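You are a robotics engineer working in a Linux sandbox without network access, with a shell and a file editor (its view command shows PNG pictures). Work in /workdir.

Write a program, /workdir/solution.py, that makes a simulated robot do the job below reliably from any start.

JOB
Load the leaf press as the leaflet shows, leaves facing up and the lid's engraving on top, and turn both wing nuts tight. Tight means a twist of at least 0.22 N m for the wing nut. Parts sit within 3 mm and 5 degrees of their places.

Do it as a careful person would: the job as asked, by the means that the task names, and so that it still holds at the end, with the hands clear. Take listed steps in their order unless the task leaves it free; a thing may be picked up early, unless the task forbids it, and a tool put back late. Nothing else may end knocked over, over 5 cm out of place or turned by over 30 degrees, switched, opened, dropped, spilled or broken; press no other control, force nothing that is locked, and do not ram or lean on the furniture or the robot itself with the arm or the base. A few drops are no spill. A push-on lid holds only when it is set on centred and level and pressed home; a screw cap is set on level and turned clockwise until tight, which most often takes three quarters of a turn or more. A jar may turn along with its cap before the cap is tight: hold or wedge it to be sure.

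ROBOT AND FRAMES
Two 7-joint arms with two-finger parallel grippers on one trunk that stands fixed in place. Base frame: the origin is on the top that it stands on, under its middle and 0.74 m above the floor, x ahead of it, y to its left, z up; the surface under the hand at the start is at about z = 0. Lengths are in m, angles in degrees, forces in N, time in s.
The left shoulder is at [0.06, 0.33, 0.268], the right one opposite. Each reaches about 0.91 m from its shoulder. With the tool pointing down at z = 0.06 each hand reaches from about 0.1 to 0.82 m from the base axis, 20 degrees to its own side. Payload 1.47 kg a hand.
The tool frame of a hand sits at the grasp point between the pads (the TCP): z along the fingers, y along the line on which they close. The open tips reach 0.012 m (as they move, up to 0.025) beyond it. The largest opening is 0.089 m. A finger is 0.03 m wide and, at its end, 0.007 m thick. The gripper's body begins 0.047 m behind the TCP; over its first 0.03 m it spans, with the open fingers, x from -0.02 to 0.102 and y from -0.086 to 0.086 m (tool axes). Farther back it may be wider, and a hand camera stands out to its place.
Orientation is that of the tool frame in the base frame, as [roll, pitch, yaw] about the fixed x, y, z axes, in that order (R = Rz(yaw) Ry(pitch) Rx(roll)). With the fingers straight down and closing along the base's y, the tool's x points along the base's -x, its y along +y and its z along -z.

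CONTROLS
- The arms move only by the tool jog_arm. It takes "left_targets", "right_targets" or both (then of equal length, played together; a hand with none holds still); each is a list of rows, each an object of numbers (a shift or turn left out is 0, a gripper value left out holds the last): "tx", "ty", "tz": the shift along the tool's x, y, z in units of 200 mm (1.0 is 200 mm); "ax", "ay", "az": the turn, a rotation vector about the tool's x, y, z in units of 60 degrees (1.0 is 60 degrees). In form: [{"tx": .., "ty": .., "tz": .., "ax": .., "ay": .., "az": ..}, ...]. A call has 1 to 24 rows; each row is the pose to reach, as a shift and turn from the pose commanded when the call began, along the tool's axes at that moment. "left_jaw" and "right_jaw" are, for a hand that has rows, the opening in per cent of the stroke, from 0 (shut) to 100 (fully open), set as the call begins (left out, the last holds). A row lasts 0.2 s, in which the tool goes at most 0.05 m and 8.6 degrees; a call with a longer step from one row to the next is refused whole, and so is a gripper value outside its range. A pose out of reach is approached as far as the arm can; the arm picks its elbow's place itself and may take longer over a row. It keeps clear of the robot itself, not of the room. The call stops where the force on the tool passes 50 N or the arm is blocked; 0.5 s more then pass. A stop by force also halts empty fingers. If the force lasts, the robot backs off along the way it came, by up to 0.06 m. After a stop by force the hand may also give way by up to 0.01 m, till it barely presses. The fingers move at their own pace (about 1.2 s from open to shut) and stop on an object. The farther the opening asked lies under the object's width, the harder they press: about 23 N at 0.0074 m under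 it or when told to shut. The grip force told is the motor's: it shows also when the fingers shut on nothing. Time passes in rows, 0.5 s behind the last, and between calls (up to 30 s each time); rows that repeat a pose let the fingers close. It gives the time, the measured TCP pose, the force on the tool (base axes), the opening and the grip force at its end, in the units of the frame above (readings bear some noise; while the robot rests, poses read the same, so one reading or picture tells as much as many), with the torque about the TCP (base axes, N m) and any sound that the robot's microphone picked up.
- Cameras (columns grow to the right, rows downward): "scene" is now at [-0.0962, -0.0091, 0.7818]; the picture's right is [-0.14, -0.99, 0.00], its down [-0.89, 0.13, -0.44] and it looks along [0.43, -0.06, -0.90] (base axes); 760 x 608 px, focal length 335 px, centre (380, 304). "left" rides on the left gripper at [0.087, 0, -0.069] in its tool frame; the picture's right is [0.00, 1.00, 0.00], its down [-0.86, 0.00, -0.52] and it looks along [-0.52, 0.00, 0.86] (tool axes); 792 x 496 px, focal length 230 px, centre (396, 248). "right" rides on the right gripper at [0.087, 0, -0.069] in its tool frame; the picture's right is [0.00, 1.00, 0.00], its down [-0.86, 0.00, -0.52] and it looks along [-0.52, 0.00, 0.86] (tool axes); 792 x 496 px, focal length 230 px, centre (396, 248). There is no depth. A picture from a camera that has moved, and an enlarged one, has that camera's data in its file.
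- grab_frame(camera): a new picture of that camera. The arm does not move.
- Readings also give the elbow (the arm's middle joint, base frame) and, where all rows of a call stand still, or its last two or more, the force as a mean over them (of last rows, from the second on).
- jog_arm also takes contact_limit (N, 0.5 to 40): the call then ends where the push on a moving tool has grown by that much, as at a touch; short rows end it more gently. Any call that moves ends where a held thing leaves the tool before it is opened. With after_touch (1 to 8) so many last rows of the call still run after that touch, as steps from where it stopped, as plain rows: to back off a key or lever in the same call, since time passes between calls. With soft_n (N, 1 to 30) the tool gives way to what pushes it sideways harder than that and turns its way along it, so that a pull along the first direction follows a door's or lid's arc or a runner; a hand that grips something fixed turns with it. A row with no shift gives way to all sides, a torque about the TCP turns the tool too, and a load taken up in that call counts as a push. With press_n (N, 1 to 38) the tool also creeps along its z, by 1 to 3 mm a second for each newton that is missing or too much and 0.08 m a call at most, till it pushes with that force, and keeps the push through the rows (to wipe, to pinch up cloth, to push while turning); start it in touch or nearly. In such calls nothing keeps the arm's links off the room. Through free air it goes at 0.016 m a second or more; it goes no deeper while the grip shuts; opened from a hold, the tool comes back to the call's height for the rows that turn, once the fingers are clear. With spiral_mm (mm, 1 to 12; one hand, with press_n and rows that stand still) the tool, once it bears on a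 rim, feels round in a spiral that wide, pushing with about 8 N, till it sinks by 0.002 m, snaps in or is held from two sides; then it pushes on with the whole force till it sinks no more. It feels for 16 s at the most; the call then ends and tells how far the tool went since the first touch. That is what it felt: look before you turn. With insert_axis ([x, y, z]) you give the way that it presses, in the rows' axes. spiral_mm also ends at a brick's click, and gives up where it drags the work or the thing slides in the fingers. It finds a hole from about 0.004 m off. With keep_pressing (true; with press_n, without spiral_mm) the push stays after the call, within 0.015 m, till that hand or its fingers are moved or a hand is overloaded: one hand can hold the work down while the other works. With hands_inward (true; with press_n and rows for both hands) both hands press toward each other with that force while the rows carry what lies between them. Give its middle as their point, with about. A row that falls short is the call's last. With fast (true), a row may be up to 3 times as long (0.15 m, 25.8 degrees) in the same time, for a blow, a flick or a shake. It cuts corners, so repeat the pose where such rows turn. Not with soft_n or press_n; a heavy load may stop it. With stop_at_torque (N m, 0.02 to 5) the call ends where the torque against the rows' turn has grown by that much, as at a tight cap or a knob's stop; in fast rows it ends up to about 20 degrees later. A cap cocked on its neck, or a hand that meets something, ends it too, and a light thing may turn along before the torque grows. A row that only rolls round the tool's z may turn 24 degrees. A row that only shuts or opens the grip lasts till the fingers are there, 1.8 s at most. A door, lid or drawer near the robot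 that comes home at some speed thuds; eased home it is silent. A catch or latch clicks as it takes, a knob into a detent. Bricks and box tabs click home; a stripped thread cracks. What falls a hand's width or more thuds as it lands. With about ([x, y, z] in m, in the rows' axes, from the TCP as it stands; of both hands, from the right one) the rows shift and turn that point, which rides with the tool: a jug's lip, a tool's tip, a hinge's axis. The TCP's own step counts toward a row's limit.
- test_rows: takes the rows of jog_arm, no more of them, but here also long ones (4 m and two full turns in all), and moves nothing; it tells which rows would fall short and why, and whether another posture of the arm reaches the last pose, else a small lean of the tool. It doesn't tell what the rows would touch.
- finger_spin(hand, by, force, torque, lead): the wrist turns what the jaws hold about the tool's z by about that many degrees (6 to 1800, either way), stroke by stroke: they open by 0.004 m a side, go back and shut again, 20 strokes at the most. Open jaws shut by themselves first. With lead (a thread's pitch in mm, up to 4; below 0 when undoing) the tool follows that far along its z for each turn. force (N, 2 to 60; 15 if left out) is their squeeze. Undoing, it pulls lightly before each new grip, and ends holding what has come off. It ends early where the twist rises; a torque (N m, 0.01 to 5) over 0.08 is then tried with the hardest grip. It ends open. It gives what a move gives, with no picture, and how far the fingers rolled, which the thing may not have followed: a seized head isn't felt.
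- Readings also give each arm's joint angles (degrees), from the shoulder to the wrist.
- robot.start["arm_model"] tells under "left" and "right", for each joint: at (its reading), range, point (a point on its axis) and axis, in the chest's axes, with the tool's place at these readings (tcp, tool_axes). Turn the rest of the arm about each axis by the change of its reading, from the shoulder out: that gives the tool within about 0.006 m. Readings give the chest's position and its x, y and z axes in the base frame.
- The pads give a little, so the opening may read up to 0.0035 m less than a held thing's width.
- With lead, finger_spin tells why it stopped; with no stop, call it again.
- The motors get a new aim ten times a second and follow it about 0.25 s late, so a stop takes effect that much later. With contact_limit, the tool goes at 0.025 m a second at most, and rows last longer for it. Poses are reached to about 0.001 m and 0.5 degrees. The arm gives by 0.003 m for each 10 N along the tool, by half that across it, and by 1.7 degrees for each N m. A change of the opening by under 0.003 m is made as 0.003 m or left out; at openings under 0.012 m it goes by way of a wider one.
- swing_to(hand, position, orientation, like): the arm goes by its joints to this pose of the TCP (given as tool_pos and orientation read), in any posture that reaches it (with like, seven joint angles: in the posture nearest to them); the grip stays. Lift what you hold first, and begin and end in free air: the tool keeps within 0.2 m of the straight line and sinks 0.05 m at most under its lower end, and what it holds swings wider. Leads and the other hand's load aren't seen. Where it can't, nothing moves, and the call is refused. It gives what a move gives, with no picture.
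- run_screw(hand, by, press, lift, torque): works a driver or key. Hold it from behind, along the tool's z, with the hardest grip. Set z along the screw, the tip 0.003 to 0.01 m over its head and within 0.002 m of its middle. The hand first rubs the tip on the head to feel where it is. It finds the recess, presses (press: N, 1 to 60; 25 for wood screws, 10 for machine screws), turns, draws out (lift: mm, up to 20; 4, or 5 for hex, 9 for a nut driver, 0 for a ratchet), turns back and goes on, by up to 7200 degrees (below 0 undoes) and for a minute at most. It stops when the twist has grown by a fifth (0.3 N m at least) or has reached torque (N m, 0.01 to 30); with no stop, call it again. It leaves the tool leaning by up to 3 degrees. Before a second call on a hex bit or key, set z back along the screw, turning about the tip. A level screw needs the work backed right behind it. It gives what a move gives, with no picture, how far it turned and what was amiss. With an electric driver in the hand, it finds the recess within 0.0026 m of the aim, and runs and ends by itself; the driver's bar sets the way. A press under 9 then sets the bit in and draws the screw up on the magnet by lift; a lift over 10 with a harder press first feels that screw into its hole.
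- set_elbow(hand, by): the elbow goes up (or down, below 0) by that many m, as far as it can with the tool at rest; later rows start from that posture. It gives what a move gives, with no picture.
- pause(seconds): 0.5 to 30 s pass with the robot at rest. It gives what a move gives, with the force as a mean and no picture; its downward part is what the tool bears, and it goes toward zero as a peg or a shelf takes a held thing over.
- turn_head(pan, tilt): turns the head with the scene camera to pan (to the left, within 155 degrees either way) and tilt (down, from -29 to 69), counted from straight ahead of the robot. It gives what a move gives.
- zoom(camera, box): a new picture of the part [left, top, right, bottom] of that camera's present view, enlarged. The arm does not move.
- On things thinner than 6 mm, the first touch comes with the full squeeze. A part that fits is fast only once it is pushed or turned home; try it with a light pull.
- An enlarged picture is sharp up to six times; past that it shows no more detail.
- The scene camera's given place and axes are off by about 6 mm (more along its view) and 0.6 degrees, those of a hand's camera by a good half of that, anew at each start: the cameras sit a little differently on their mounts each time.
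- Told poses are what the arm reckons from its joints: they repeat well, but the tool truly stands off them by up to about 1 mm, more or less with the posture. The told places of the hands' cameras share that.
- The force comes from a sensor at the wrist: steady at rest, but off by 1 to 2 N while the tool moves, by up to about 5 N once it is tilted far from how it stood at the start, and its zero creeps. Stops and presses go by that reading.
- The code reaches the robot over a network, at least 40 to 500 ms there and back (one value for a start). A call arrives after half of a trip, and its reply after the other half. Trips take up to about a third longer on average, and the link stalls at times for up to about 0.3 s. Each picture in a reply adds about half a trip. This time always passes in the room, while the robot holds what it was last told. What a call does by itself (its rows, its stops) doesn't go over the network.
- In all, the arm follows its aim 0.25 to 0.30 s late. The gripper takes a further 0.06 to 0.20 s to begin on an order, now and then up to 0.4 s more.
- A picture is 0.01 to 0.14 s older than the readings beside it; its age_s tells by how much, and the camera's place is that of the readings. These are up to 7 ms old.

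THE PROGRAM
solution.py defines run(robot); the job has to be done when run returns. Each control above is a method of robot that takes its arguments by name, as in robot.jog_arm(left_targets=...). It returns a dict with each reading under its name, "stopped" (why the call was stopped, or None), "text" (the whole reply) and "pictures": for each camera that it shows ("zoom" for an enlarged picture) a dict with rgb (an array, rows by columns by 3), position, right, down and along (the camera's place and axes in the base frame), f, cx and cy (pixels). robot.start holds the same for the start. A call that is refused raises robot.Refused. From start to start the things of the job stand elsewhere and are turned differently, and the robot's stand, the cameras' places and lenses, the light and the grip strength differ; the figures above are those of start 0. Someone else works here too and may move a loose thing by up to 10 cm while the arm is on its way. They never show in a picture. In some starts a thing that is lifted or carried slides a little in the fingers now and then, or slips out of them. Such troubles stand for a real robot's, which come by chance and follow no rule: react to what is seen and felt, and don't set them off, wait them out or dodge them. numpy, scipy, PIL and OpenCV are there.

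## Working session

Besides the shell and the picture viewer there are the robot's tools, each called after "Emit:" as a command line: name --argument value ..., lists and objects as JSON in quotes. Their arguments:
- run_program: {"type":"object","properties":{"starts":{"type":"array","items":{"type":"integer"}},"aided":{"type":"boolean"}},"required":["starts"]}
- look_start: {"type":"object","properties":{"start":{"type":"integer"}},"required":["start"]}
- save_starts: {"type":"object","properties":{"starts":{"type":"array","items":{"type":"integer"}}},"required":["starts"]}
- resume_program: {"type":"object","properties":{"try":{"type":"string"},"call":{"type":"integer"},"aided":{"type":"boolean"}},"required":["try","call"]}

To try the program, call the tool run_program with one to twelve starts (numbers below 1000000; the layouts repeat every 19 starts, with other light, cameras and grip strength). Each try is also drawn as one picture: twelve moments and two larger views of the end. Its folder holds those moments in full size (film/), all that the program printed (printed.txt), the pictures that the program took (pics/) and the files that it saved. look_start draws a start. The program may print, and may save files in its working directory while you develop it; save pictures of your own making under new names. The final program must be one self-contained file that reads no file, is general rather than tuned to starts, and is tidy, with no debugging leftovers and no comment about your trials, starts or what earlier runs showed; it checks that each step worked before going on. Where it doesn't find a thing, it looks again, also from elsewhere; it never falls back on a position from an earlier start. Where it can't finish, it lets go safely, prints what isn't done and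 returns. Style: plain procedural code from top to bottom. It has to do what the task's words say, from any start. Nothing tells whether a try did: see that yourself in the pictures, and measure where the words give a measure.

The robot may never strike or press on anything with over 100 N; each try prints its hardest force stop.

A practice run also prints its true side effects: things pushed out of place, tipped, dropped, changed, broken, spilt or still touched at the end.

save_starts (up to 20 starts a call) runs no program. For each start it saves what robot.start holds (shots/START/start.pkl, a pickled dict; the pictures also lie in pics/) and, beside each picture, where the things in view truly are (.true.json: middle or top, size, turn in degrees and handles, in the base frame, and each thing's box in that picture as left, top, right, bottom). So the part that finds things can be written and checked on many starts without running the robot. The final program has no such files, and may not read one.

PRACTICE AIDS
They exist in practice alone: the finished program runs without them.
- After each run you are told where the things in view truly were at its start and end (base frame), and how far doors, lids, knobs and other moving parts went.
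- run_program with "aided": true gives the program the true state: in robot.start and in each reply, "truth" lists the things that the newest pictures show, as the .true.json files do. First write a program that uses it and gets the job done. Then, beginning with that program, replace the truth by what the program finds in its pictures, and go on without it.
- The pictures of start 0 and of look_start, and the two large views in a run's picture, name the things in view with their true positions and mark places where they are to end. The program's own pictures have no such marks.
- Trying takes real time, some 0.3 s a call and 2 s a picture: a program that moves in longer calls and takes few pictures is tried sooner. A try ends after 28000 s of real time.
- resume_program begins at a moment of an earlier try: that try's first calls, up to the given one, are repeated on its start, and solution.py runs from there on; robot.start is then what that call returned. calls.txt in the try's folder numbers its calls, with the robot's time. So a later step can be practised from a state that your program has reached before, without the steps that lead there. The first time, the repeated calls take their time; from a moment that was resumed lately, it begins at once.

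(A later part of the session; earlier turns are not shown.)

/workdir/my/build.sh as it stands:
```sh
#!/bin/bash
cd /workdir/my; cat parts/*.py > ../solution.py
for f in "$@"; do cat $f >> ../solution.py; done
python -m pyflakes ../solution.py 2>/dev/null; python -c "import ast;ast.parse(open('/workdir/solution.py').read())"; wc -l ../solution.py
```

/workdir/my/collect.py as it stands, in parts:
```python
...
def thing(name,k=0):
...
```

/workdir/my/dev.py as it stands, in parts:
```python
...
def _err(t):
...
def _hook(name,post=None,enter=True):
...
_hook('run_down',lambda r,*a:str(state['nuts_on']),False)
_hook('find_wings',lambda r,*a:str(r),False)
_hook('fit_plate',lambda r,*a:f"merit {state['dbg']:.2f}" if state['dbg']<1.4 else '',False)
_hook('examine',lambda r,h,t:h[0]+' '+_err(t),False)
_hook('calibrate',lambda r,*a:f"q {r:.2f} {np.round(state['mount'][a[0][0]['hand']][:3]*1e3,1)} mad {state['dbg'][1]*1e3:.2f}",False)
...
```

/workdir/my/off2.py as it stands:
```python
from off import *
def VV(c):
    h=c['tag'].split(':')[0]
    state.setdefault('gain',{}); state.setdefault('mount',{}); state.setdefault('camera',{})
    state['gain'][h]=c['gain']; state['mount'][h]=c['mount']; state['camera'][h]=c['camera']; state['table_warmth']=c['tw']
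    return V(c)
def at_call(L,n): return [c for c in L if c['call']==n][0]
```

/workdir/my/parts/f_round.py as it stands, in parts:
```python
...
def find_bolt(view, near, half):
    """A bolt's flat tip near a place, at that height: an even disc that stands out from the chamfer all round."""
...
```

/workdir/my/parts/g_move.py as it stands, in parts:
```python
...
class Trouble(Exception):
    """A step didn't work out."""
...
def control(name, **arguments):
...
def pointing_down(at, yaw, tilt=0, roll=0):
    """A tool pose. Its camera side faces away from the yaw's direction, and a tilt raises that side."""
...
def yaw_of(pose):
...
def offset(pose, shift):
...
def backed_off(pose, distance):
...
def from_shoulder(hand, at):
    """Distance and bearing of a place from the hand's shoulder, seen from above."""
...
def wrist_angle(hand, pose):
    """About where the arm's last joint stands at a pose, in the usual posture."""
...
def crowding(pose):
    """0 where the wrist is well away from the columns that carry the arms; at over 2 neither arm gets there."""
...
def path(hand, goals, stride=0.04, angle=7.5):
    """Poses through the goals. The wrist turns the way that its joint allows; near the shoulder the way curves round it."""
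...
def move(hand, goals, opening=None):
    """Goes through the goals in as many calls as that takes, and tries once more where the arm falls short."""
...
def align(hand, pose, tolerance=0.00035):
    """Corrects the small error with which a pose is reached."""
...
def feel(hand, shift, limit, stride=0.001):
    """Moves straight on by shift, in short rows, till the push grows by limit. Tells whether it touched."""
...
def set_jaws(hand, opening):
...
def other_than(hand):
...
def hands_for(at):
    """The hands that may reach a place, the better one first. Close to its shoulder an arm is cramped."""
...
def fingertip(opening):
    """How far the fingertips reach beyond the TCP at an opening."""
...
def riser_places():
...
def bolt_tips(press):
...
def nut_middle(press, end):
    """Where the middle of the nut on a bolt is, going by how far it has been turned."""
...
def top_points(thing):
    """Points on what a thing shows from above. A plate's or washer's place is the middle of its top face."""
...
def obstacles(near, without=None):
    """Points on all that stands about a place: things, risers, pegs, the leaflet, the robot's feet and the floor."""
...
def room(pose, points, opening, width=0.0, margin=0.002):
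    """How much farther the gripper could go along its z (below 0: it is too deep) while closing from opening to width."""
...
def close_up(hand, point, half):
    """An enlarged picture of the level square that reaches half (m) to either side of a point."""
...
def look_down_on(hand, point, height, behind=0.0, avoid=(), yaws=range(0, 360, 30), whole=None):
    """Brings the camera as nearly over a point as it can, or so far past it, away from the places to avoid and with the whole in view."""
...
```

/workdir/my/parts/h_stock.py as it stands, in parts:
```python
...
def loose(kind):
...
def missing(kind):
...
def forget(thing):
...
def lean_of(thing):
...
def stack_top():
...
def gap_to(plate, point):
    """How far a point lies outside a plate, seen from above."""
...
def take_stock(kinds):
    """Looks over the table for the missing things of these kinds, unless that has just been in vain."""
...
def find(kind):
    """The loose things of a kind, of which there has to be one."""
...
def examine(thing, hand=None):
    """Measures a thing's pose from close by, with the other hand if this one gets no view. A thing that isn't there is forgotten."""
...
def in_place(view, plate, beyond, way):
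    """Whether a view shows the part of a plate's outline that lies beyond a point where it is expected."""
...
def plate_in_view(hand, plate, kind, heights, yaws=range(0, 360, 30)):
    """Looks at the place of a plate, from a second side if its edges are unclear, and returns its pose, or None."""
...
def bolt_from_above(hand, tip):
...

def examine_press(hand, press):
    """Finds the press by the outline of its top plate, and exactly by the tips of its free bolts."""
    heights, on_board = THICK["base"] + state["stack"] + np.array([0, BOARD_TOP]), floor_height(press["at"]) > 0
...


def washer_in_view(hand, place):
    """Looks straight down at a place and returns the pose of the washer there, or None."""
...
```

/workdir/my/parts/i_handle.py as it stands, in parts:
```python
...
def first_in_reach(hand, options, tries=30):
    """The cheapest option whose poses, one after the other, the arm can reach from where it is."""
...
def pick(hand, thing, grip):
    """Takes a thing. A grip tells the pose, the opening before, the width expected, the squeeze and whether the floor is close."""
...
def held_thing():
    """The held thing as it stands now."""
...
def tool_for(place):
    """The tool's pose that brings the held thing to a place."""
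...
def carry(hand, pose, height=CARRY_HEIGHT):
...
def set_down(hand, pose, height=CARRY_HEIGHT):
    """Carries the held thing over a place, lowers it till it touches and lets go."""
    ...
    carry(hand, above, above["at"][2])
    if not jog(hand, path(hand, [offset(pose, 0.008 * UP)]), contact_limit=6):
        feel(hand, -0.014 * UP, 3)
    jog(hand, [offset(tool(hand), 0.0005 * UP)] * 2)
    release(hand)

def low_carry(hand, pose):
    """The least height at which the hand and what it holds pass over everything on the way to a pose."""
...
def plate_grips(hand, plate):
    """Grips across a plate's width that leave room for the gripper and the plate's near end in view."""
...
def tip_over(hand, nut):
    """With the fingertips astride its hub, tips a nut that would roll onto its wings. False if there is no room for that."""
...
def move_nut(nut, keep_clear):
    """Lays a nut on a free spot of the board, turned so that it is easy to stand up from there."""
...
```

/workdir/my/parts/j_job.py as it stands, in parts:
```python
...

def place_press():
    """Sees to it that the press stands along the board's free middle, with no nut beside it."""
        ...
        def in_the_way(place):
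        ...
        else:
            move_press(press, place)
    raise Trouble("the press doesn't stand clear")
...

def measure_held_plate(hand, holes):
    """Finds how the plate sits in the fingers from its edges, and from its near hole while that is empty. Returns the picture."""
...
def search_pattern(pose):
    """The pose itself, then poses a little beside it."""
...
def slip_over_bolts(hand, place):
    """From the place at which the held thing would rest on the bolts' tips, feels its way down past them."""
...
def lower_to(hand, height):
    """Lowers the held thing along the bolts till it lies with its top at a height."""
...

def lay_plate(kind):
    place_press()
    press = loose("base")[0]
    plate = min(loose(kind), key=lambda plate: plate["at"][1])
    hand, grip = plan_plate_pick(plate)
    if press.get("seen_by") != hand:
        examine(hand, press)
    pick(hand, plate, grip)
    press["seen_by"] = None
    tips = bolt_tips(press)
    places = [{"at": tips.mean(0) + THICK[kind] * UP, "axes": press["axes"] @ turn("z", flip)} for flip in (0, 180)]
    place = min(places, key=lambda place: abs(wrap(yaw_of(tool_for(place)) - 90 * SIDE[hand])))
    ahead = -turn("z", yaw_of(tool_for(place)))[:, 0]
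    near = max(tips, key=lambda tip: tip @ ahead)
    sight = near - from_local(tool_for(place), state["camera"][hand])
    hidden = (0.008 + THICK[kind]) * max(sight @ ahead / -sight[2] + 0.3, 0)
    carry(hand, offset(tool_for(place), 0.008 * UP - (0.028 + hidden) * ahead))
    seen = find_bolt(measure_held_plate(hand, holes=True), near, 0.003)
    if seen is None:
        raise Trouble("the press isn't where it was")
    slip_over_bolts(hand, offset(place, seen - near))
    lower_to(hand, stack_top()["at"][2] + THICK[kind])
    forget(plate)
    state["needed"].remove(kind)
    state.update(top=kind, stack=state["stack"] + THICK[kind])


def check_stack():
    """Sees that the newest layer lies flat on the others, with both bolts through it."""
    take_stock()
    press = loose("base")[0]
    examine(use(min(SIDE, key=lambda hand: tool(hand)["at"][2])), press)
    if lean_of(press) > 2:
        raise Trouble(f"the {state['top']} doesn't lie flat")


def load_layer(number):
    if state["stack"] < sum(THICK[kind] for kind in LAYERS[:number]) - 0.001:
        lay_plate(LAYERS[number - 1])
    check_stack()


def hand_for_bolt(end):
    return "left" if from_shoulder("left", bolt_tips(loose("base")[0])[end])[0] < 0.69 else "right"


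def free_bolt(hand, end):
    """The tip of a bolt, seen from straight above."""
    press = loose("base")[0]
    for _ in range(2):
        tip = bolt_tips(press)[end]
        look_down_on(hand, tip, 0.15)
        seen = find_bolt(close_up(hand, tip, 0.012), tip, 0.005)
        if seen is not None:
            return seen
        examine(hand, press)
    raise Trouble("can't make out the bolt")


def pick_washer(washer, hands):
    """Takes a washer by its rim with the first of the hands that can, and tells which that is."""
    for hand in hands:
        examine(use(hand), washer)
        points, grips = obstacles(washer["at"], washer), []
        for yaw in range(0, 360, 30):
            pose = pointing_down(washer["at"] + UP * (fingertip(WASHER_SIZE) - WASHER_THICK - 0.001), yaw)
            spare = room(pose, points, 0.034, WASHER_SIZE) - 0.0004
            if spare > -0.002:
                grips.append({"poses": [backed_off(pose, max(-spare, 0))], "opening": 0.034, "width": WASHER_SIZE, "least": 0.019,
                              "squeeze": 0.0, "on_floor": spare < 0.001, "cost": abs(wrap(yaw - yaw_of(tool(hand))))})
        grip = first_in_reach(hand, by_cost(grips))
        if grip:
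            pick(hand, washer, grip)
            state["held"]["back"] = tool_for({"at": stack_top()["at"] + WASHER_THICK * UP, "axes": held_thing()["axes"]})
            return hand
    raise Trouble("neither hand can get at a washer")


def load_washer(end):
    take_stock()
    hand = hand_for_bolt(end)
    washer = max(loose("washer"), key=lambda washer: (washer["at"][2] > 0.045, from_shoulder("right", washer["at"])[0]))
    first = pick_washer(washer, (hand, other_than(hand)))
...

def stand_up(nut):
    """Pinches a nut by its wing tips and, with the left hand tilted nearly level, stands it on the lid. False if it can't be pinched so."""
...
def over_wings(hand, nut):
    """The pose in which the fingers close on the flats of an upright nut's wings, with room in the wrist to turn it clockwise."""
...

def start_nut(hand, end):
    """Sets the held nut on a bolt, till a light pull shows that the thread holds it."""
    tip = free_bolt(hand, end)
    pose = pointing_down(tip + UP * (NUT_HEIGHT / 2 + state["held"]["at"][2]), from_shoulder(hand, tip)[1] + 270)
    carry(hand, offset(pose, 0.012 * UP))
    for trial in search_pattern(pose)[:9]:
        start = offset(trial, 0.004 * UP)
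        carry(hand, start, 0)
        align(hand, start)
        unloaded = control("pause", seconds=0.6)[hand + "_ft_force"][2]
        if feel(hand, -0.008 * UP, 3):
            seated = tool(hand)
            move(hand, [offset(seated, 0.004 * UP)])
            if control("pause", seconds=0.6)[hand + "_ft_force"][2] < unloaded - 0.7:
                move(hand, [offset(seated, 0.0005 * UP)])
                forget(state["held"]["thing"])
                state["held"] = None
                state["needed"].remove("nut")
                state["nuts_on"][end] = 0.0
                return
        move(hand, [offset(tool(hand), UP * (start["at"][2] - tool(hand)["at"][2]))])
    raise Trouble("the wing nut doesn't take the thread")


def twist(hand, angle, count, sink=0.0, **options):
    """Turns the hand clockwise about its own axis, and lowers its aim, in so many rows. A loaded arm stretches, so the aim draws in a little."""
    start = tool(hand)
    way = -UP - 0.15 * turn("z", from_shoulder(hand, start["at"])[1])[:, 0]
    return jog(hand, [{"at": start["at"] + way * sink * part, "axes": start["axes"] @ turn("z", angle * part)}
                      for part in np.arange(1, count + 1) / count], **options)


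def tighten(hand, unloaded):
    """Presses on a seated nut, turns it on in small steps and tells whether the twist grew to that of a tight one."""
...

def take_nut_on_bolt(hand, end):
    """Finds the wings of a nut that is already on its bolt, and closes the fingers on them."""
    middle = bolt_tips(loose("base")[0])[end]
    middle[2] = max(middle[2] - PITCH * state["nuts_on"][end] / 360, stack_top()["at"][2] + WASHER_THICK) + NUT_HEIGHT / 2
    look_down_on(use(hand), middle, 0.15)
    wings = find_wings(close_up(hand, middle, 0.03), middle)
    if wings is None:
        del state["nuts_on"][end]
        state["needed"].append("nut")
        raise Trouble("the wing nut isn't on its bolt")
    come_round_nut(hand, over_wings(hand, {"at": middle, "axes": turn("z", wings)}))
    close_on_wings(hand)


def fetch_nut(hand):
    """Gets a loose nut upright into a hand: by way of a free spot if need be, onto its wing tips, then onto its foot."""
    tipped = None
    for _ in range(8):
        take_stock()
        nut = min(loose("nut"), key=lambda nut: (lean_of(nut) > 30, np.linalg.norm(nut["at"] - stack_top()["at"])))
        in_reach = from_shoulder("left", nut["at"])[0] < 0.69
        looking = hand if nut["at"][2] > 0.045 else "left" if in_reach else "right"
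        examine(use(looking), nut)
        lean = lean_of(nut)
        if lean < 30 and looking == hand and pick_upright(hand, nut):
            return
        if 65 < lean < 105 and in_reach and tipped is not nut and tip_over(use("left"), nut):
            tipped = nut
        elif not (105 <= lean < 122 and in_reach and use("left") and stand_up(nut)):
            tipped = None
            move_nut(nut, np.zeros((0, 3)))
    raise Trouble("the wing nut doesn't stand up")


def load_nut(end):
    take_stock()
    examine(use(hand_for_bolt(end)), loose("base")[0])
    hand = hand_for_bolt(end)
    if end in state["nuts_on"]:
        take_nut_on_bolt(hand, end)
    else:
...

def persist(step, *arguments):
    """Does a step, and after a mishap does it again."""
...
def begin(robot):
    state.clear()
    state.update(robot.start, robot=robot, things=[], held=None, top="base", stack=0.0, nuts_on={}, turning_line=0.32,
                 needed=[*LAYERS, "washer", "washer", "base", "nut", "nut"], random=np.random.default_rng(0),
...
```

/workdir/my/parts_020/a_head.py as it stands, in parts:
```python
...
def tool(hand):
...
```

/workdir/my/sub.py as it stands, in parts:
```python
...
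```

```bash
cd /workdir/my; sed -n 1772,1815p ../runs/023_start17/solution.py | cut -c1-220; cat ../runs/023_start17/printed.txt | cut -c1-150 | head -40
```

```text
    except _Stop: _w('DEV CAP'); print('DEV CAP')
    except BaseException: _w(_tb.format_exc()); raise
    finally: _w('END real',round(_t.time()-t0),'cpu',round(_t.process_time())); _pk.dump(_P,open('log.pkl','wb'))

def _main(robot):
    import base64,zlib
    state.update(_pk.loads(zlib.decompress(base64.b64decode("eJzNWQ1YVFUaHmEEJTBCtgTdGsuMCkaGf032jrF6UwJT0mVNHC8zB+7gMDPO3AnwJ39aTOi6pV7/rTSz1m23VTOlRO+oafmQ5l+6mq6IGpk/oIWs7gp7fu65wPCjPT09z96HZ+bMPd+53/u953vP+c5ltnaJXaf
    state.update(robot.start,robot=robot); _N[0]=592; state['nuts_on']=dict(state['nuts_on'] or {})

    hand='right'
    def pull(tag):
        seated=tool(hand)
        move(hand,[offset(seated,0.004*UP)])
        r=control("pause",seconds=0.6); print(tag,'z',round(seated['at'][2]*1e3,1),'yaw',round(yaw_of(seated),1),'pull',r[hand+'_ft_force'],r[hand+'_tool_pos'])
        ok=r[hand+'_ft_force'][2]<-1.4
        if not ok: feel(hand,-0.008*UP,3)
        return ok
    for d in (0.002,0.004,0.007):
        twist(hand,0,2,d); print(state[hand+'_ft_force'],state[hand+'_tool_pos'],state[hand+'_orientation'])
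        twist(hand,0,2,-d)
        if pull(d): return
    for a in (-5,1,3,10):
        twist(hand,a,2); print(state[hand+'_ft_force'],state[hand+'_wrist_torque'])
        if pull(a): return
[-1.9, 0.2, 5.4] [0.3678, -0.3526, 0.1082] [180.0, -0.2, 86.1]
0.002 z 108.3 yaw -93.9 pull [0.7, -0.1, -0.4] [0.3676, -0.3529, 0.1122]
[-1.5, -0.7, 8.6] [0.3684, -0.3527, 0.1081] [179.8, -0.3, 86.1]
0.004 z 108.3 yaw -93.9 pull [0.8, 0.1, -0.6] [0.3679, -0.3527, 0.1125]
[-3.0, 0.9, 15.1] [0.3691, -0.3525, 0.1084] [179.6, -0.3, 86.1]
0.007 z 108.4 yaw -94.0 pull [0.4, -0.2, -0.7] [0.3684, -0.3523, 0.1123]
[0.6, -0.3, 0.0] [0.02, 0.07, 0.0]
-5 z 108.4 yaw -89.1 pull [0.9, 0.1, -0.4] [0.3681, -0.3523, 0.1127]
[0.8, -0.2, 0.1] [0.02, 0.11, -0.01]
1 z 108.4 yaw -90.0 pull [0.7, 0.0, -0.4] [0.3678, -0.3524, 0.1124]
[0.8, 0.0, -0.2] [0.01, 0.1, -0.01]
3 z 108.5 yaw -93.1 pull [0.8, 0.0, -0.4] [0.3681, -0.3523, 0.1126]
[0.6, -0.2, -0.3] [0.05, 0.1, -0.01]
10 z 108.3 yaw -103.2 pull [0.5, 0.1, -0.4] [0.3681, -0.3523, 0.1128]
```

```bash
cd /workdir/my; sed -n '/^def _main/,$p' ../runs/024_start17/solution.py | tail -n +5 | cut -c1-220; cat ../runs/024_start17/printed.txt | cut -c1-150 | head -40
```

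```text
        try: r=control("swing_to", hand=hand, position=pose["at"].tolist(), like=[float(a) for a in like], orientation=Rotation.from_matrix(pose["axes"]).as_euler("xyz", degrees=True).tolist()); print('swing',r['time'],n
        except Trouble as t: print(t)
    def table(hand,foot,rs,bs,hub):
        why={}
        for b in bs:
            for r in rs:
                o=''
                for yaw in range(0,360,30):
                    p=np.r_[foot+r*turn('z',b)[:2,0],0.035]
                    h=hub(b)
                    goals=[pointing_down(h,yaw),pointing_down(np.r_[p[:2],0.13],yaw),pointing_down(p,yaw)]
                    t=control('test_rows',**rows(hand,path(hand,goals,0.2,45)))['text']
                    ok='every row' in t
                    o+='+' if ok else 'o' if 'another posture' in t else '.'
                    if not ok: k=t.split(': ')[2][:40] if t.count(': ')>1 else t[:60]; why[k]=why.get(k,0)+1
                print(hand,b,r,o)
        print(why)
    R=SHOULDER['right']
    def jit(hand,p,yaw):
        travel(hand,pointing_down(p,yaw)); E=[]
        for k in range(8):
            q=pointing_down(np.array(p)+[0.001*(k%3-1),0.001*(k%2),0.002*(k%2)],yaw); move(hand,[q]); E.append((tool(hand)['at']-q['at'])*1e3)
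        print('jit',np.round(np.std(E,0),2),np.round(np.mean(E,0),2),np.round(state[hand+'_joint angles']))
    jit('right',[0.33,-0.3,0.13],-90)
    travel('right',pointing_down([0.3,-0.55,0.22],-90))
    table('right',R,(0.13,0.16),(-60,0,60),lambda b:np.r_[R+0.3*turn('z',b/2)[:2,0],0.13])
    swing('right',pointing_down([0.3,-0.55,0.22],-90),[-42,0,0,120,172,-65,45])
    table('right',R,(0.1,0.13,0.16),(-60,0,60),lambda b:np.r_[R+0.3*turn('z',b/2)[:2,0],0.13])
    def go(p,yaw):
        pose=pointing_down(p,yaw)
        for part in np.array_split([{"at":tool('right')['at']+(pose['at']-tool('right')['at'])*k/20,"axes":turn('z',wrap(yaw-yaw_of(tool('right')))*k/20)@tool('right')['axes']} for k in range(1,21)],1): print(jog('right'
    go([0.33,-0.3,0.13],-90); E=[]
    for k in range(8):
        q=pointing_down(np.array([0.33,-0.3,0.13])+[0.001*(k%3-1),0.001*(k%2),0.002*(k%2)],-90); jog('right',[q]*3); E.append((tool('right')['at']-q['at'])*1e3)
    print('jit',np.round(np.std(E,0),2),np.round(np.mean(E,0),2),np.round(state['right_joint angles']))
    go([0.2,-0.33,0.1],-90); go([0.17,-0.4,0.1],-120); go([0.33,-0.4,0.13],-180); go([0.4,-0.2,0.13],-120); go([0.3,-0.55,0.22],-90)
    for pk,like in (([0.2,-0.68,0.34],[-68,-10,0,130,0,60,-158]),([0.25,-0.78,0.28],[-67,0,0,110,0,70,-158]),([0.06,-0.8,0.28],[-90,0,0,110,0,70,-170])):
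        swing('right',pointing_down(pk,-90),like)
        travel('left',pointing_down([0.33,-0.1,0.2],180))
        table('left',R,(0.11,0.14),(0,40,80),lambda b:np.array([0.32,-0.2,0.13]))
jit [0.39 0.48 0.36] [-0.    0.09  0.02] [-17. -36.  25. 163.  18.  52. -98.]
right -60 0.13 ..oooo..o...
right -60 0.16 oooooooooo.o
right 0 0.13 .....ooo....
right 0 0.16 .oo.ooooo.oo
right 60 0.13 .......ooo..
right 60 0.16 oo.ooooooooo
{"the arm would meet the robot's body; sho": 28, 'joint 2, 4 at its end (1 is at the shoul': 41, 'joint 4, 7 at its end (1 is at the shoul': 3}
swing 42.9 [-120.   15.   89.  117.  163.  -64.   67.] [0.0659, -0.4238, 0.5501]
right -60 0.1 ............
right -60 0.13 ..oooo......
right -60 0.16 oooooooooo.o
right 0 0.1 ............
right 0 0.13 .....ooo....
right 0 0.16 .oo.ooo++.++
right 60 0.1 ............
right 60 0.13 .......oooo.
right 60 0.16 ++.oooooo+++
{"the arm would meet the robot's body; sho": 99}
None [ 0.3307 -0.2996  0.1308] [-81.  18.  98. 136. 156. -49. 124.]
jit [0.63 0.5  0.44] [-0.08 -0.03 -0.08] [-82.  17.  99. 136. 157. -49. 124.]
None [ 0.2265 -0.3233  0.107 ] [-119.   28.  137.  159.  153.  -46.  132.]
None [ 0.2159 -0.3381  0.1052] [-129.   29.  141.  161.  155.  -45.  130.]
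None [ 0.3305 -0.4003  0.13  ] [-93.   6.  82. 134. 172. -46. 174.]
None [ 0.4002 -0.1998  0.1294] [-31.  28.  67. 117. 148. -56. 173.]
None [ 0.2986 -0.5504  0.2208] [-115.   44.  105.  121.  136.  -78.   97.]
swing 91.4 [ -46.  -21.  -18.  118.   -6.   82. -152.] [0.0081, -0.2991, 0.5588]
left 0 0.11 ............
left 0 0.14 ............
left 40 0.11 ............
left 40 0.14 ............
left 80 0.11 ............
left 80 0.14 ............
{'the arm would meet the other arm; short ': 72}
swing 102.2 [ -60.    2.   -7.  106.    0.   72. -157.] [0.0859, -0.3891, 0.559]
left 0 0.11 ............
left 0 0.14 ............
left 40 0.11 ............
left 40 0.14 ............
left 80 0.11 ............
```

```bash
cd /workdir/my; sed -n '/^def _main/,$p' ../runs/022_start17/solution.py | tail -n +5 | cut -c1-200; cat ../runs/022_start17/printed.txt | cut -c1-150 | head -12; tail -8 ../runs/024_start17/printed.txt; cat ../runs/021_start17/calls2.txt | grep -c .
```

```text
    hand='right'
    def pull(tag):
        seated=tool(hand)
        move(hand,[offset(seated,0.004*UP)])
        r=control("pause",seconds=0.6); print(tag,'z',round(seated['at'][2]*1e3,1),'yaw',round(yaw_of(seated),1),'pull',r[hand+'_ft_force'],r[hand+'_tool_pos'])
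        ok=r[hand+'_ft_force'][2]<-1.4
        if not ok: feel(hand,-0.008*UP,3)
        return ok
    for a in (5,10,20,45,90):
        twist(hand,0,2,0.002); print(state[hand+'_ft_force'])
        twist(hand,a,max(2,a//10)); print(state[hand+'_ft_force'],state[hand+'_wrist_torque'])
        twist(hand,0,2,-0.002)
        if pull(a): break
[-1.9, 0.2, 5.4]
[-2.1, 0.5, 5.4] [0.03, 0.13, 0.03]
5 z 108.3 yaw -99.2 pull [0.5, -0.1, -3.5] [0.3678, -0.3526, 0.1115]
swing 110.3 [   6.  -30.  -80.  108.  -30.   79. -156.] [-0.074, -0.395, 0.5258]
left 0 0.11 ............
left 0 0.14 .....+++....
left 40 0.11 ............
left 40 0.14 o..+..+++o..
left 80 0.11 ............
left 80 0.14 ............
{'the arm would meet the other arm; short ': 60, "the arm would meet the robot's body; sho": 5}
1090
```

```bash
cd /workdir/my; tail -24 ../runs/024_start17/printed.txt | cut -c1-130
```

```text
swing 91.4 [ -46.  -21.  -18.  118.   -6.   82. -152.] [0.0081, -0.2991, 0.5588]
left 0 0.11 ............
left 0 0.14 ............
left 40 0.11 ............
left 40 0.14 ............
left 80 0.11 ............
left 80 0.14 ............
{'the arm would meet the other arm; short ': 72}
swing 102.2 [ -60.    2.   -7.  106.    0.   72. -157.] [0.0859, -0.3891, 0.559]
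left 0 0.11 ............
left 0 0.14 ............
left 40 0.11 ............
left 40 0.14 ............
left 80 0.11 ............
left 80 0.14 .o..o..oooo.
{'the arm would meet the other arm; short ': 72}
swing 110.3 [   6.  -30.  -80.  108.  -30.   79. -156.] [-0.074, -0.395, 0.5258]
left 0 0.11 ............
left 0 0.14 .....+++....
left 40 0.11 ............
left 40 0.14 o..+..+++o..
left 80 0.11 ............
left 80 0.14 ............
{'the arm would meet the other arm; short ': 60, "the arm would meet the robot's body; sho": 5}
```

```bash
cd /workdir/my; python - <<'E'
from sub import sub
j='j_job.py'
s=open('parts/j_job.py').read()
a=s.index('def place_press(');b=s.index('def measure_held_plate(')
s=s[:a]+'''def in_the_way(press):
    """The nuts and plates that lie on or close beside the press at some place."""
    def on_risers(thing):
        return thing["kind"] != "nut" and np.hypot(*(riser_places() - thing["at"])[:, :2].T).min() < 0.02 and \\
            abs(thing["axes"][:, 0] @ state["board"]["axes"][:, 0]) < 0.15

    return [thing for thing in state["things"] if thing["kind"] not in ("base", "washer") and not on_risers(thing)
            and min(gap_to(press, point) for point in top_points(thing)[::5]) < (0.022 if thing["kind"] == "nut" else 0.012)]


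def place_press():
    """Sees to it that the press stands along the board's free middle, with nothing beside it."""
    for _ in range(6):
        take_stock(state["needed"])
        press, board = find("base")[0], state["board"]
        x, y, _ = to_local(board, press["at"])
        good = -0.03 < x < 0.07 and abs(y) < 0.02 and abs(press["axes"][:, 0] @ board["axes"][:, 0]) < 0.25 and lean_of(press) < 2
        places = [dict(press, cost=-1)] if good else []
        if not (good and state["stack"]):
            places += [dict(press, at=from_local(board, [x, 0, THICK["base"]]), axes=board["axes"] @ turn("z", 90), cost=abs(x - 0.02) * 10)
                       for x in np.arange(-0.02, 0.061, 0.01)]
        place = min(places, key=lambda place: place["cost"] + 2 * len(in_the_way(place)))
        plates = [thing for thing in in_the_way(press) + in_the_way(place) if thing["kind"] != "nut"]
        if plates:
            move_plate(plates[0], [{"at": at + UP * THICK[plates[0]["kind"]], "axes": board["axes"] @ turn("z", 90)} for at in riser_places()
                                   if all(gap_to(other, at) > 0.03 for other in state["things"] if other["kind"] in THICK and other is not plates[0])])
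        elif in_the_way(place):
            nut = max(in_the_way(place), key=lambda nut: gap_to(press, nut["at"]))
            examine(nut)
            move_nut(nut, top_points(place))
        elif place["cost"] >= 0:
            examine(press, move_plate(press, [place]))
        else:
            return
    raise Trouble("the press doesn't stand clear")


def plan_plate_pick(plate):
    """Looks at a plate and returns a hand and a grip for it."""
    examine(plate)
    for hand in hands_for(plate["at"]):
        grip = first_in_reach(hand, plate_grips(hand, plate), 50)
        if grip:
            return hand, grip
    raise Trouble(f"neither hand can get at the {plate['kind']}")


def move_plate(plate, places):
    """Lays a plate, or the press, at the handiest of some places, and tells which hand did it."""
    hand, grip = plan_plate_pick(plate)
    pick(hand, plate, grip)
    poses = [tool_for(dict(place, axes=place["axes"] @ turn("z", flip))) for place in places for flip in (0, 180)]
    option = first_in_reach(hand, [{"poses": [pose], "cost": 10 * np.linalg.norm(pose["at"] - plate["at"])
                                    + abs(wrist_angle(hand, pose) - state[hand + "_joint angles"][6]) / 180} for pose in poses])
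    if option is None:
        raise Trouble(f"no place for the {plate['kind']} is in reach")
    pose = option["poses"][0]
    set_down(hand, pose, low_carry(hand, pose) if plate["kind"] == "base" else CARRY_HEIGHT)
    return hand


'''+s[b:]
a=s.index('def lay_plate(');b=s.index('def hand_for_bolt(')
s=s[:a]+'''def lay_plate(kind):
    """Puts a plate of this kind over the bolts, and returns it."""
    press = find("base")[0]
    for plate in find(kind):
        if gap_to(press, plate["at"]) == 0:
            examine(plate)
            if np.linalg.norm(to_local(stack_top(), plate["at"]) - THICK[kind] * UP) < 0.003 and abs(plate["axes"][:, 0] @ press["axes"][:, 1]) < 0.03:
                return plate  # it has slipped from the fingers right into its place
    place_press()
    press, plate = find("base")[0], min(find(kind), key=lambda plate: plate["at"][1])
    hand, grip = plan_plate_pick(plate)
    if press["seen_by"] != hand:
        examine(press, hand)
    use(hand)
    pick(hand, plate, grip)
    press["seen_by"] = None
    tips = bolt_tips(press)
    places = [{"at": tips.mean(0) + THICK[kind] * UP, "axes": press["axes"] @ turn("z", flip)} for flip in (0, 180)]
    place = min(places, key=lambda place: abs(wrap(yaw_of(tool_for(place)) - 90 * SIDE[hand])))
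    ahead = -turn("z", yaw_of(tool_for(place)))[:, 0]
    near = max(tips, key=lambda tip: tip @ ahead)
    sight = near - from_local(tool_for(place), state["camera"][hand])
    hidden = (0.008 + THICK[kind]) * max(sight @ ahead / -sight[2] + 0.3, 0)
    carry(hand, offset(tool_for(place), 0.008 * UP - (0.028 + hidden) * ahead))
    view = measure_held_plate(hand, holes=True)
    seen = find_bolt(view, near, 0.003)
    if seen is None and not in_place(view, stack_top(), near - 0.005 * ahead, ahead):
        raise Trouble("the press isn't where it was")
    slip_over_bolts(hand, place if seen is None else offset(place, seen - near))
    lower_to(hand, stack_top()["at"][2] + THICK[kind])
    return plate


def load_layer(number):
    """Lays a layer, unless that has been done, and sees that it lies flat on the others with both bolts through it."""
    kind = LAYERS[number - 1]
    if state["stack"] < sum(THICK[layer] for layer in LAYERS[:number]) - 0.001:
        forget(lay_plate(kind))
        state["needed"].remove(kind)
        state.update(top=kind, stack=state["stack"] + THICK[kind])
    press = find("base")[0]
    examine(press, min(SIDE, key=lambda hand: tool(hand)["at"][2]))
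    if lean_of(press) > 2:
        raise Trouble(f"the {kind} doesn't lie flat")


'''+s[b:]
a=s.index('def hand_for_bolt(');b=s.index('def stand_up(')
s=s[:a]+'''def hand_for_bolt(end):
    return "left" if from_shoulder("left", bolt_tips(find("base")[0])[end])[0] < 0.69 else "right"


def free_bolt(hand, end):
    """The tip of a bolt, seen from straight above."""
    press = loose("base")[0]
    for _ in range(2):
        seen = bolt_from_above(hand, bolt_tips(press)[end])
        if seen is not None:
            press["at"] = press["at"] + seen - bolt_tips(press)[end]
            return seen
        plate_in_view(hand, stack_top(), "lid", [stack_top()["at"][2]]) if state["held"] else examine(press, hand)
    raise Trouble("can't make out the bolt")


def pick_washer(washer, hands):
    """Takes a washer by its rim with the first of the hands that can, and tells which that is."""
    for hand in hands:
        examine(washer, hand)
        points, grips = obstacles(washer["at"], washer), []
        for yaw in heading(stack_top()["axes"][:, 0]) + np.arange(0, 360, 15):
            for shift in (0, -0.008, 0.008):
                pose = pointing_down(washer["at"] + UP * (fingertip(WASHER_SIZE) - WASHER_THICK - 0.001) + shift * turn("z", yaw)[:, 0], yaw)
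                spare = room(pose, points, 0.034, WASHER_SIZE) - 0.0004
                if spare > -0.002:
                    grips.append({"poses": [backed_off(pose, max(-spare, 0))], "opening": 0.034, "width": WASHER_SIZE, "least": 0.019, "squeeze": 0.0,
                                  "on_floor": spare < 0.001, "cost": abs(wrap(yaw - yaw_of(tool(hand)))) / 100 + 2 * bool(shift)})
        grip = first_in_reach(hand, grips)
        if grip:
            pick(hand, washer, grip)
            state["held"]["back"] = tool_for({"at": stack_top()["at"] + WASHER_THICK * UP, "axes": held_thing()["axes"]})
            return hand
    raise Trouble("neither hand can get at a washer")


def lay_washer(hand, end):
    washer = max(find("washer"), key=lambda washer: (washer["at"][2] > 0.045, from_shoulder("right", washer["at"])[0]))
    first = pick_washer(washer, (hand, other_than(hand)))
    if first != hand:
        set_down(first, state["held"]["back"])
        pick_washer(washer, (hand,))
    place = {"at": free_bolt(hand, end) + WASHER_THICK * UP, "axes": held_thing()["axes"]}
    carry(hand, offset(tool_for(place), 0.01 * UP))
    slip_over_bolts(hand, place)
    lower_to(hand, stack_top()["at"][2] + WASHER_THICK)
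    forget(washer)


def washer_on_bolt(hand, end):
    """Looks whether a washer lies round a bolt. One that lies beside the bolt is noted."""
    seat = np.r_[bolt_tips(loose("base")[0])[end][:2], stack_top()["at"][2] + WASHER_THICK]
    seen = washer_in_view(hand, seat)
    if seen is not None and np.linalg.norm(seen["at"] - seat) > 0.004:
        state["things"].append(dict(seen, kind="washer"))
        return False
    return seen is not None


def load_washer(end):
    """Lays a washer on a bolt. One that has slipped from the fingers may be there already."""
    hand = hand_for_bolt(end)
    if not (missing("washer") and washer_on_bolt(hand, end)):
        lay_washer(hand, end)
        if not washer_on_bolt(hand, end):
            raise Trouble("the washer doesn't lie round its bolt")
    state["needed"].remove("washer")


'''+s[b:]
a=s.index('def start_nut(');b=s.index('def twist(')
s=s[:a]+s[b:]
b=s.index('def tighten(')
s=s[:b]+'''def start_nut(hand, end):
    """Sets the held nut on a bolt and turns it a little under a light push, till a light pull shows that the thread holds it."""
    tip = free_bolt(hand, end)
    pose = pointing_down(tip + UP * (NUT_HEIGHT / 2 + state["held"]["at"][2]), from_shoulder(hand, tip)[1] + 270)
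    carry(hand, offset(pose, 0.02 * UP))
    for trial in search_pattern(pose):
        start = offset(trial, 0.012 * UP)
        carry(hand, start, 0)
        align(hand, start)
        unloaded = control("pause", seconds=0.6)[hand + "_ft_force"][2]
        if feel(hand, -0.016 * UP, 3):
            twist(hand, 0, 2, 0.002)
            twist(hand, 15, 2)
            twist(hand, 0, 3, -0.006)
            pull = unloaded - control("pause", seconds=0.6)[hand + "_ft_force"][2]
            if pull > 0.9:
                twist(hand, 0, 3, 0.0035)
                set_jaws(hand, NUT_OPENING)
                forget(state["held"]["thing"])
                state["held"] = None
                state["needed"].remove("nut")
                state["nuts_on"][end] = 15.0
                move(hand, [over_wings(hand, {"at": nut_middle(loose("base")[0], end), "axes": turn("z", yaw_of(tool(hand)))})])
                close_on_wings(hand)
                return
        move(hand, [offset(tool(hand), UP * (start["at"][2] - tool(hand)["at"][2]))])
    raise Trouble("the wing nut doesn't take the thread")


'''+s[b:]
a=s.index('def take_nut_on_bolt(');b=s.index('def persist(')
s=s[:a]+'''def take_nut_on_bolt(hand, end):
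    """Looks whether a nut is on a bolt, and if so closes the fingers on its wings."""
    middle = nut_middle(loose("base")[0], end)
    look_down_on(hand, middle, 0.15)
    wings = find_wings(close_up(hand, middle, 0.03), middle)
    if (wings is None) == (end in state["nuts_on"]):
        if wings is None:
            del state["nuts_on"][end]
            state["needed"].append("nut")
        else:
            state["nuts_on"][end] = 0.0
            state["needed"].remove("nut")
    if wings is not None:
        come_round_nut(hand, over_wings(hand, {"at": middle, "axes": turn("z", wings)}))
        close_on_wings(hand)
    return wings is not None


def fetch_nut(hand):
    """Gets a loose nut upright into a hand: by way of a free spot if need be, onto its wing tips, then onto its foot."""
    tipped = None
    for _ in range(8):
        nut = min(find("nut"), key=lambda nut: (lean_of(nut) > 30, np.linalg.norm(nut["at"] - stack_top()["at"])))
        in_reach = from_shoulder("left", nut["at"])[0] < 0.69
        looking = hand if nut["at"][2] > 0.045 else "left" if in_reach else "right"
        examine(nut, looking)
        lean = lean_of(nut)
        if lean < 30 and looking == hand and pick_upright(hand, nut):
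            return
        if 65 < lean < 105 and in_reach and tipped is not nut and tip_over("left", nut):
            tipped = nut
        elif not (105 <= lean < 122 and in_reach and stand_up(nut)):
            tipped = None
            move_nut(nut, np.zeros((0, 3)))
    raise Trouble("the wing nut doesn't stand up")


def load_nut(end):
    """Screws a nut onto a bolt. After a mishap it may be on the bolt already."""
    examine(find("base")[0], hand_for_bolt(end))
    hand = hand_for_bolt(end)
    if not ((end in state["nuts_on"] or missing("nut")) and take_nut_on_bolt(hand, end)):
        fetch_nut(hand)
        start_nut(hand, end)
    run_down(hand, end)


'''+s[b:]
open('parts/j_job.py','w').write(s)
sub(j,'nuts_on={}, turning_line','nuts_on={}, searched=set(), turning_line')
E
./build.sh; grep -n "by_cost\|take_stock()" parts/*.py
```

```text
1780 ../solution.py
```

```bash
cd /workdir/my; python - <<'E'
from sub import sub
j='j_job.py'
sub(j,'''        plate_in_view(hand, stack_top(), "lid", [stack_top()["at"][2]]) if state["held"] else examine(press, hand)
''','''        examine_press(hand, press)
''')
sub(j,'''    press = find("base")[0]
    for plate in find(kind):
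''','''    take_stock(state["needed"])
    press = find("base")[0]
    for plate in find(kind):
''')
sub(j,'if pull > 0.9:','if pull > 1:')
sub(j,'''        looking = hand if nut["at"][2] > 0.045 else "left" if in_reach else "right"
''','''        looking = hand if lean_of(nut) < 30 else "left" if in_reach else "right"
''')
sub(j,'''        if lean < 30 and looking == hand and pick_upright(hand, nut):
''','''        if lean < 30 and looking != hand:
            continue
        if lean < 30 and pick_upright(hand, nut):
''')
sub('i_handle.py','''    if not jog(hand, path(hand, [offset(pose, 0.008 * UP)]), contact_limit=6):
        feel(hand, -0.014 * UP, 3)
''','''    if not (jog(hand, path(hand, [offset(pose, 0.008 * UP)]), contact_limit=6) or feel(hand, -0.014 * UP, 3)):
        feel(hand, -0.06 * UP, 3)
''')
s=open('dev.py').read()
s=s.replace('move_press','move_plate').replace("lambda r,h,t:h[0]+' '+_err(t)","lambda r,t,h='?':h[0]+' '+_err(t)")
s=s.replace("_hook('find_wings'","_hook('in_place',lambda r,v,p,*a:p['kind']+' '+str(r) if not r or p['kind']=='base' else '',False)\n_hook('first_in_reach',lambda r,h,o,*a:f\"{h} none of {len(o)}\" if r is None else f\"{h} cost {r.get('cost',0):.1f} crowd {crowding(r['poses'][-1]):.1f} of {len(o)}\" if len(o)>100 else '',False)\n_hook('find_wings'")
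open('dev.py','w').write(s)
E
cd ../runs; cat 021_*/trace.txt | grep find_bolt | sed 's/.* s //' | sort -n | awk '{b=int($1*20)/20; c[b]++} END{for(k in c) print k,c[k]}' | sort -n | tr '\n' ';'; echo; grep -H find_bolt 021_*/trace.txt | awk '{s=$NF; if (s<0.3) print}' | sed 's/  */ /g; s/021_start//; s/.trace.txt//' | head -60
```

```text
0.1 3;0.15 5;0.2 7;0.25 5;0.3 17;0.35 20;0.4 14;0.45 14;0.5 11;0.55 27;0.6 46;0.65 51;0.7 63;0.75 55;0.8 28;0.85 13;0.9 6;0.95 3;1 2;1.05 3;
1: 280 466.5 = find_bolt [0.6 4.68] s 0.17
1: 311 519.9 = find_bolt [0.6 4.8] s 0.17
1: 342 572.8 = find_bolt [3.84 1.08] s 0.15
1: 492 786.8 = find_bolt [-0.24 -1.2 ] s 0.18
1: 623 970.3 = find_bolt [0. 0.48] s 0.23
1:1012 1511.4 = find_bolt [-0.24 0.48] s 0.22
1:1055 1577.6 = find_bolt [-0.24 0.36] s 0.20
1:1098 1643.8 = find_bolt [-0.24 0.48] s 0.21
1:1141 1709.8 = find_bolt [-0.24 0.48] s 0.22
16: 66 131.5 = find_bolt [-0.6 0. ] s 0.12
16: 67 131.5 = find_bolt [-0.12 0.12] s 0.11
16: 96 170.2 = find_bolt [-0.36 -0.36] s 0.12
2: 66 120.9 = find_bolt [-0.12 -0.24] s 0.15
2: 67 120.9 = find_bolt [0.12 0.24] s 0.20
2: 102 178.7 = find_bolt [0. 0.12] s 0.28
2: 322 488.8 = find_bolt [-0.72 0.24] s 0.26
2: 555 814.1 = find_bolt [-0.84 0.12] s 0.28
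2: 588 869.7 = find_bolt [-0.72 0.12] s 0.27
2: 622 935.6 = find_bolt [-0.72 0.24] s 0.28
9: 336 568.3 = find_bolt [-0.72 0.12] s 0.22
```

```bash
cd /workdir/my; cat off.py | head -30; cat t8.py; python t8.py 021_start16:66 021_start16:67 021_start16:96 021_start2:66 021_start1:280 021_start1:342 021_start1:1012 021_start9:336
```

```text
import sys,glob,time
from ld import *
src=''.join(open(f).read() for f in sorted(glob.glob('/workdir/my/parts/*.py')))
exec(compile(src,'sol','exec'))
def setup(L):
    state.update(gain={h:np.ones(3) for h in SIDE},camera={h:np.array([.0868,0,-.0695]) for h in SIDE},mount={h:np.zeros(6) for h in SIDE})
    for h in SIDE:
        cs=[c for c in L if c['tag']==h+':survey']
        if cs: balance_colours(V(cs[0]))
def V(c):
    state.update({k:v for k,v in c['S'].items()}); v=make_view(c['tag'].split(':')[0],c); v['tag']=c['tag']; v['S']=c['S']; return v
def u8(p): return np.clip(np.nan_to_num(p),0,255).astype('u1')
import pickle
def cal(s):
    L=load(f'013_start{s}'); setup(L); M=pickle.load(open('/workdir/my/mounts.pkl','rb'))
    for h in SIDE: state['mount'][h]=M[s,h]
    return L
def nutsets(s):
    L=cal(s); T=[t for t in L[0]['all'] if t['name']=='wing nut']
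    vs=[V(c) for c in L if c['tag'].endswith('z:nut')]
    for k in(0,3):
        g=vs[k:k+3]
        yield g,min(T,key=lambda t:np.linalg.norm(project(g[0],np.array(t['centre']))-[396,248]))
from off2 import *
ims=[]
for a in sys.argv[1:]:
    r,n=a.split(':'); L=load(r); c=[c for c in L if c['call']<=int(n)][-1]; ims.append(c['rgb'])
mont(ims,2,sc=0.8)
```

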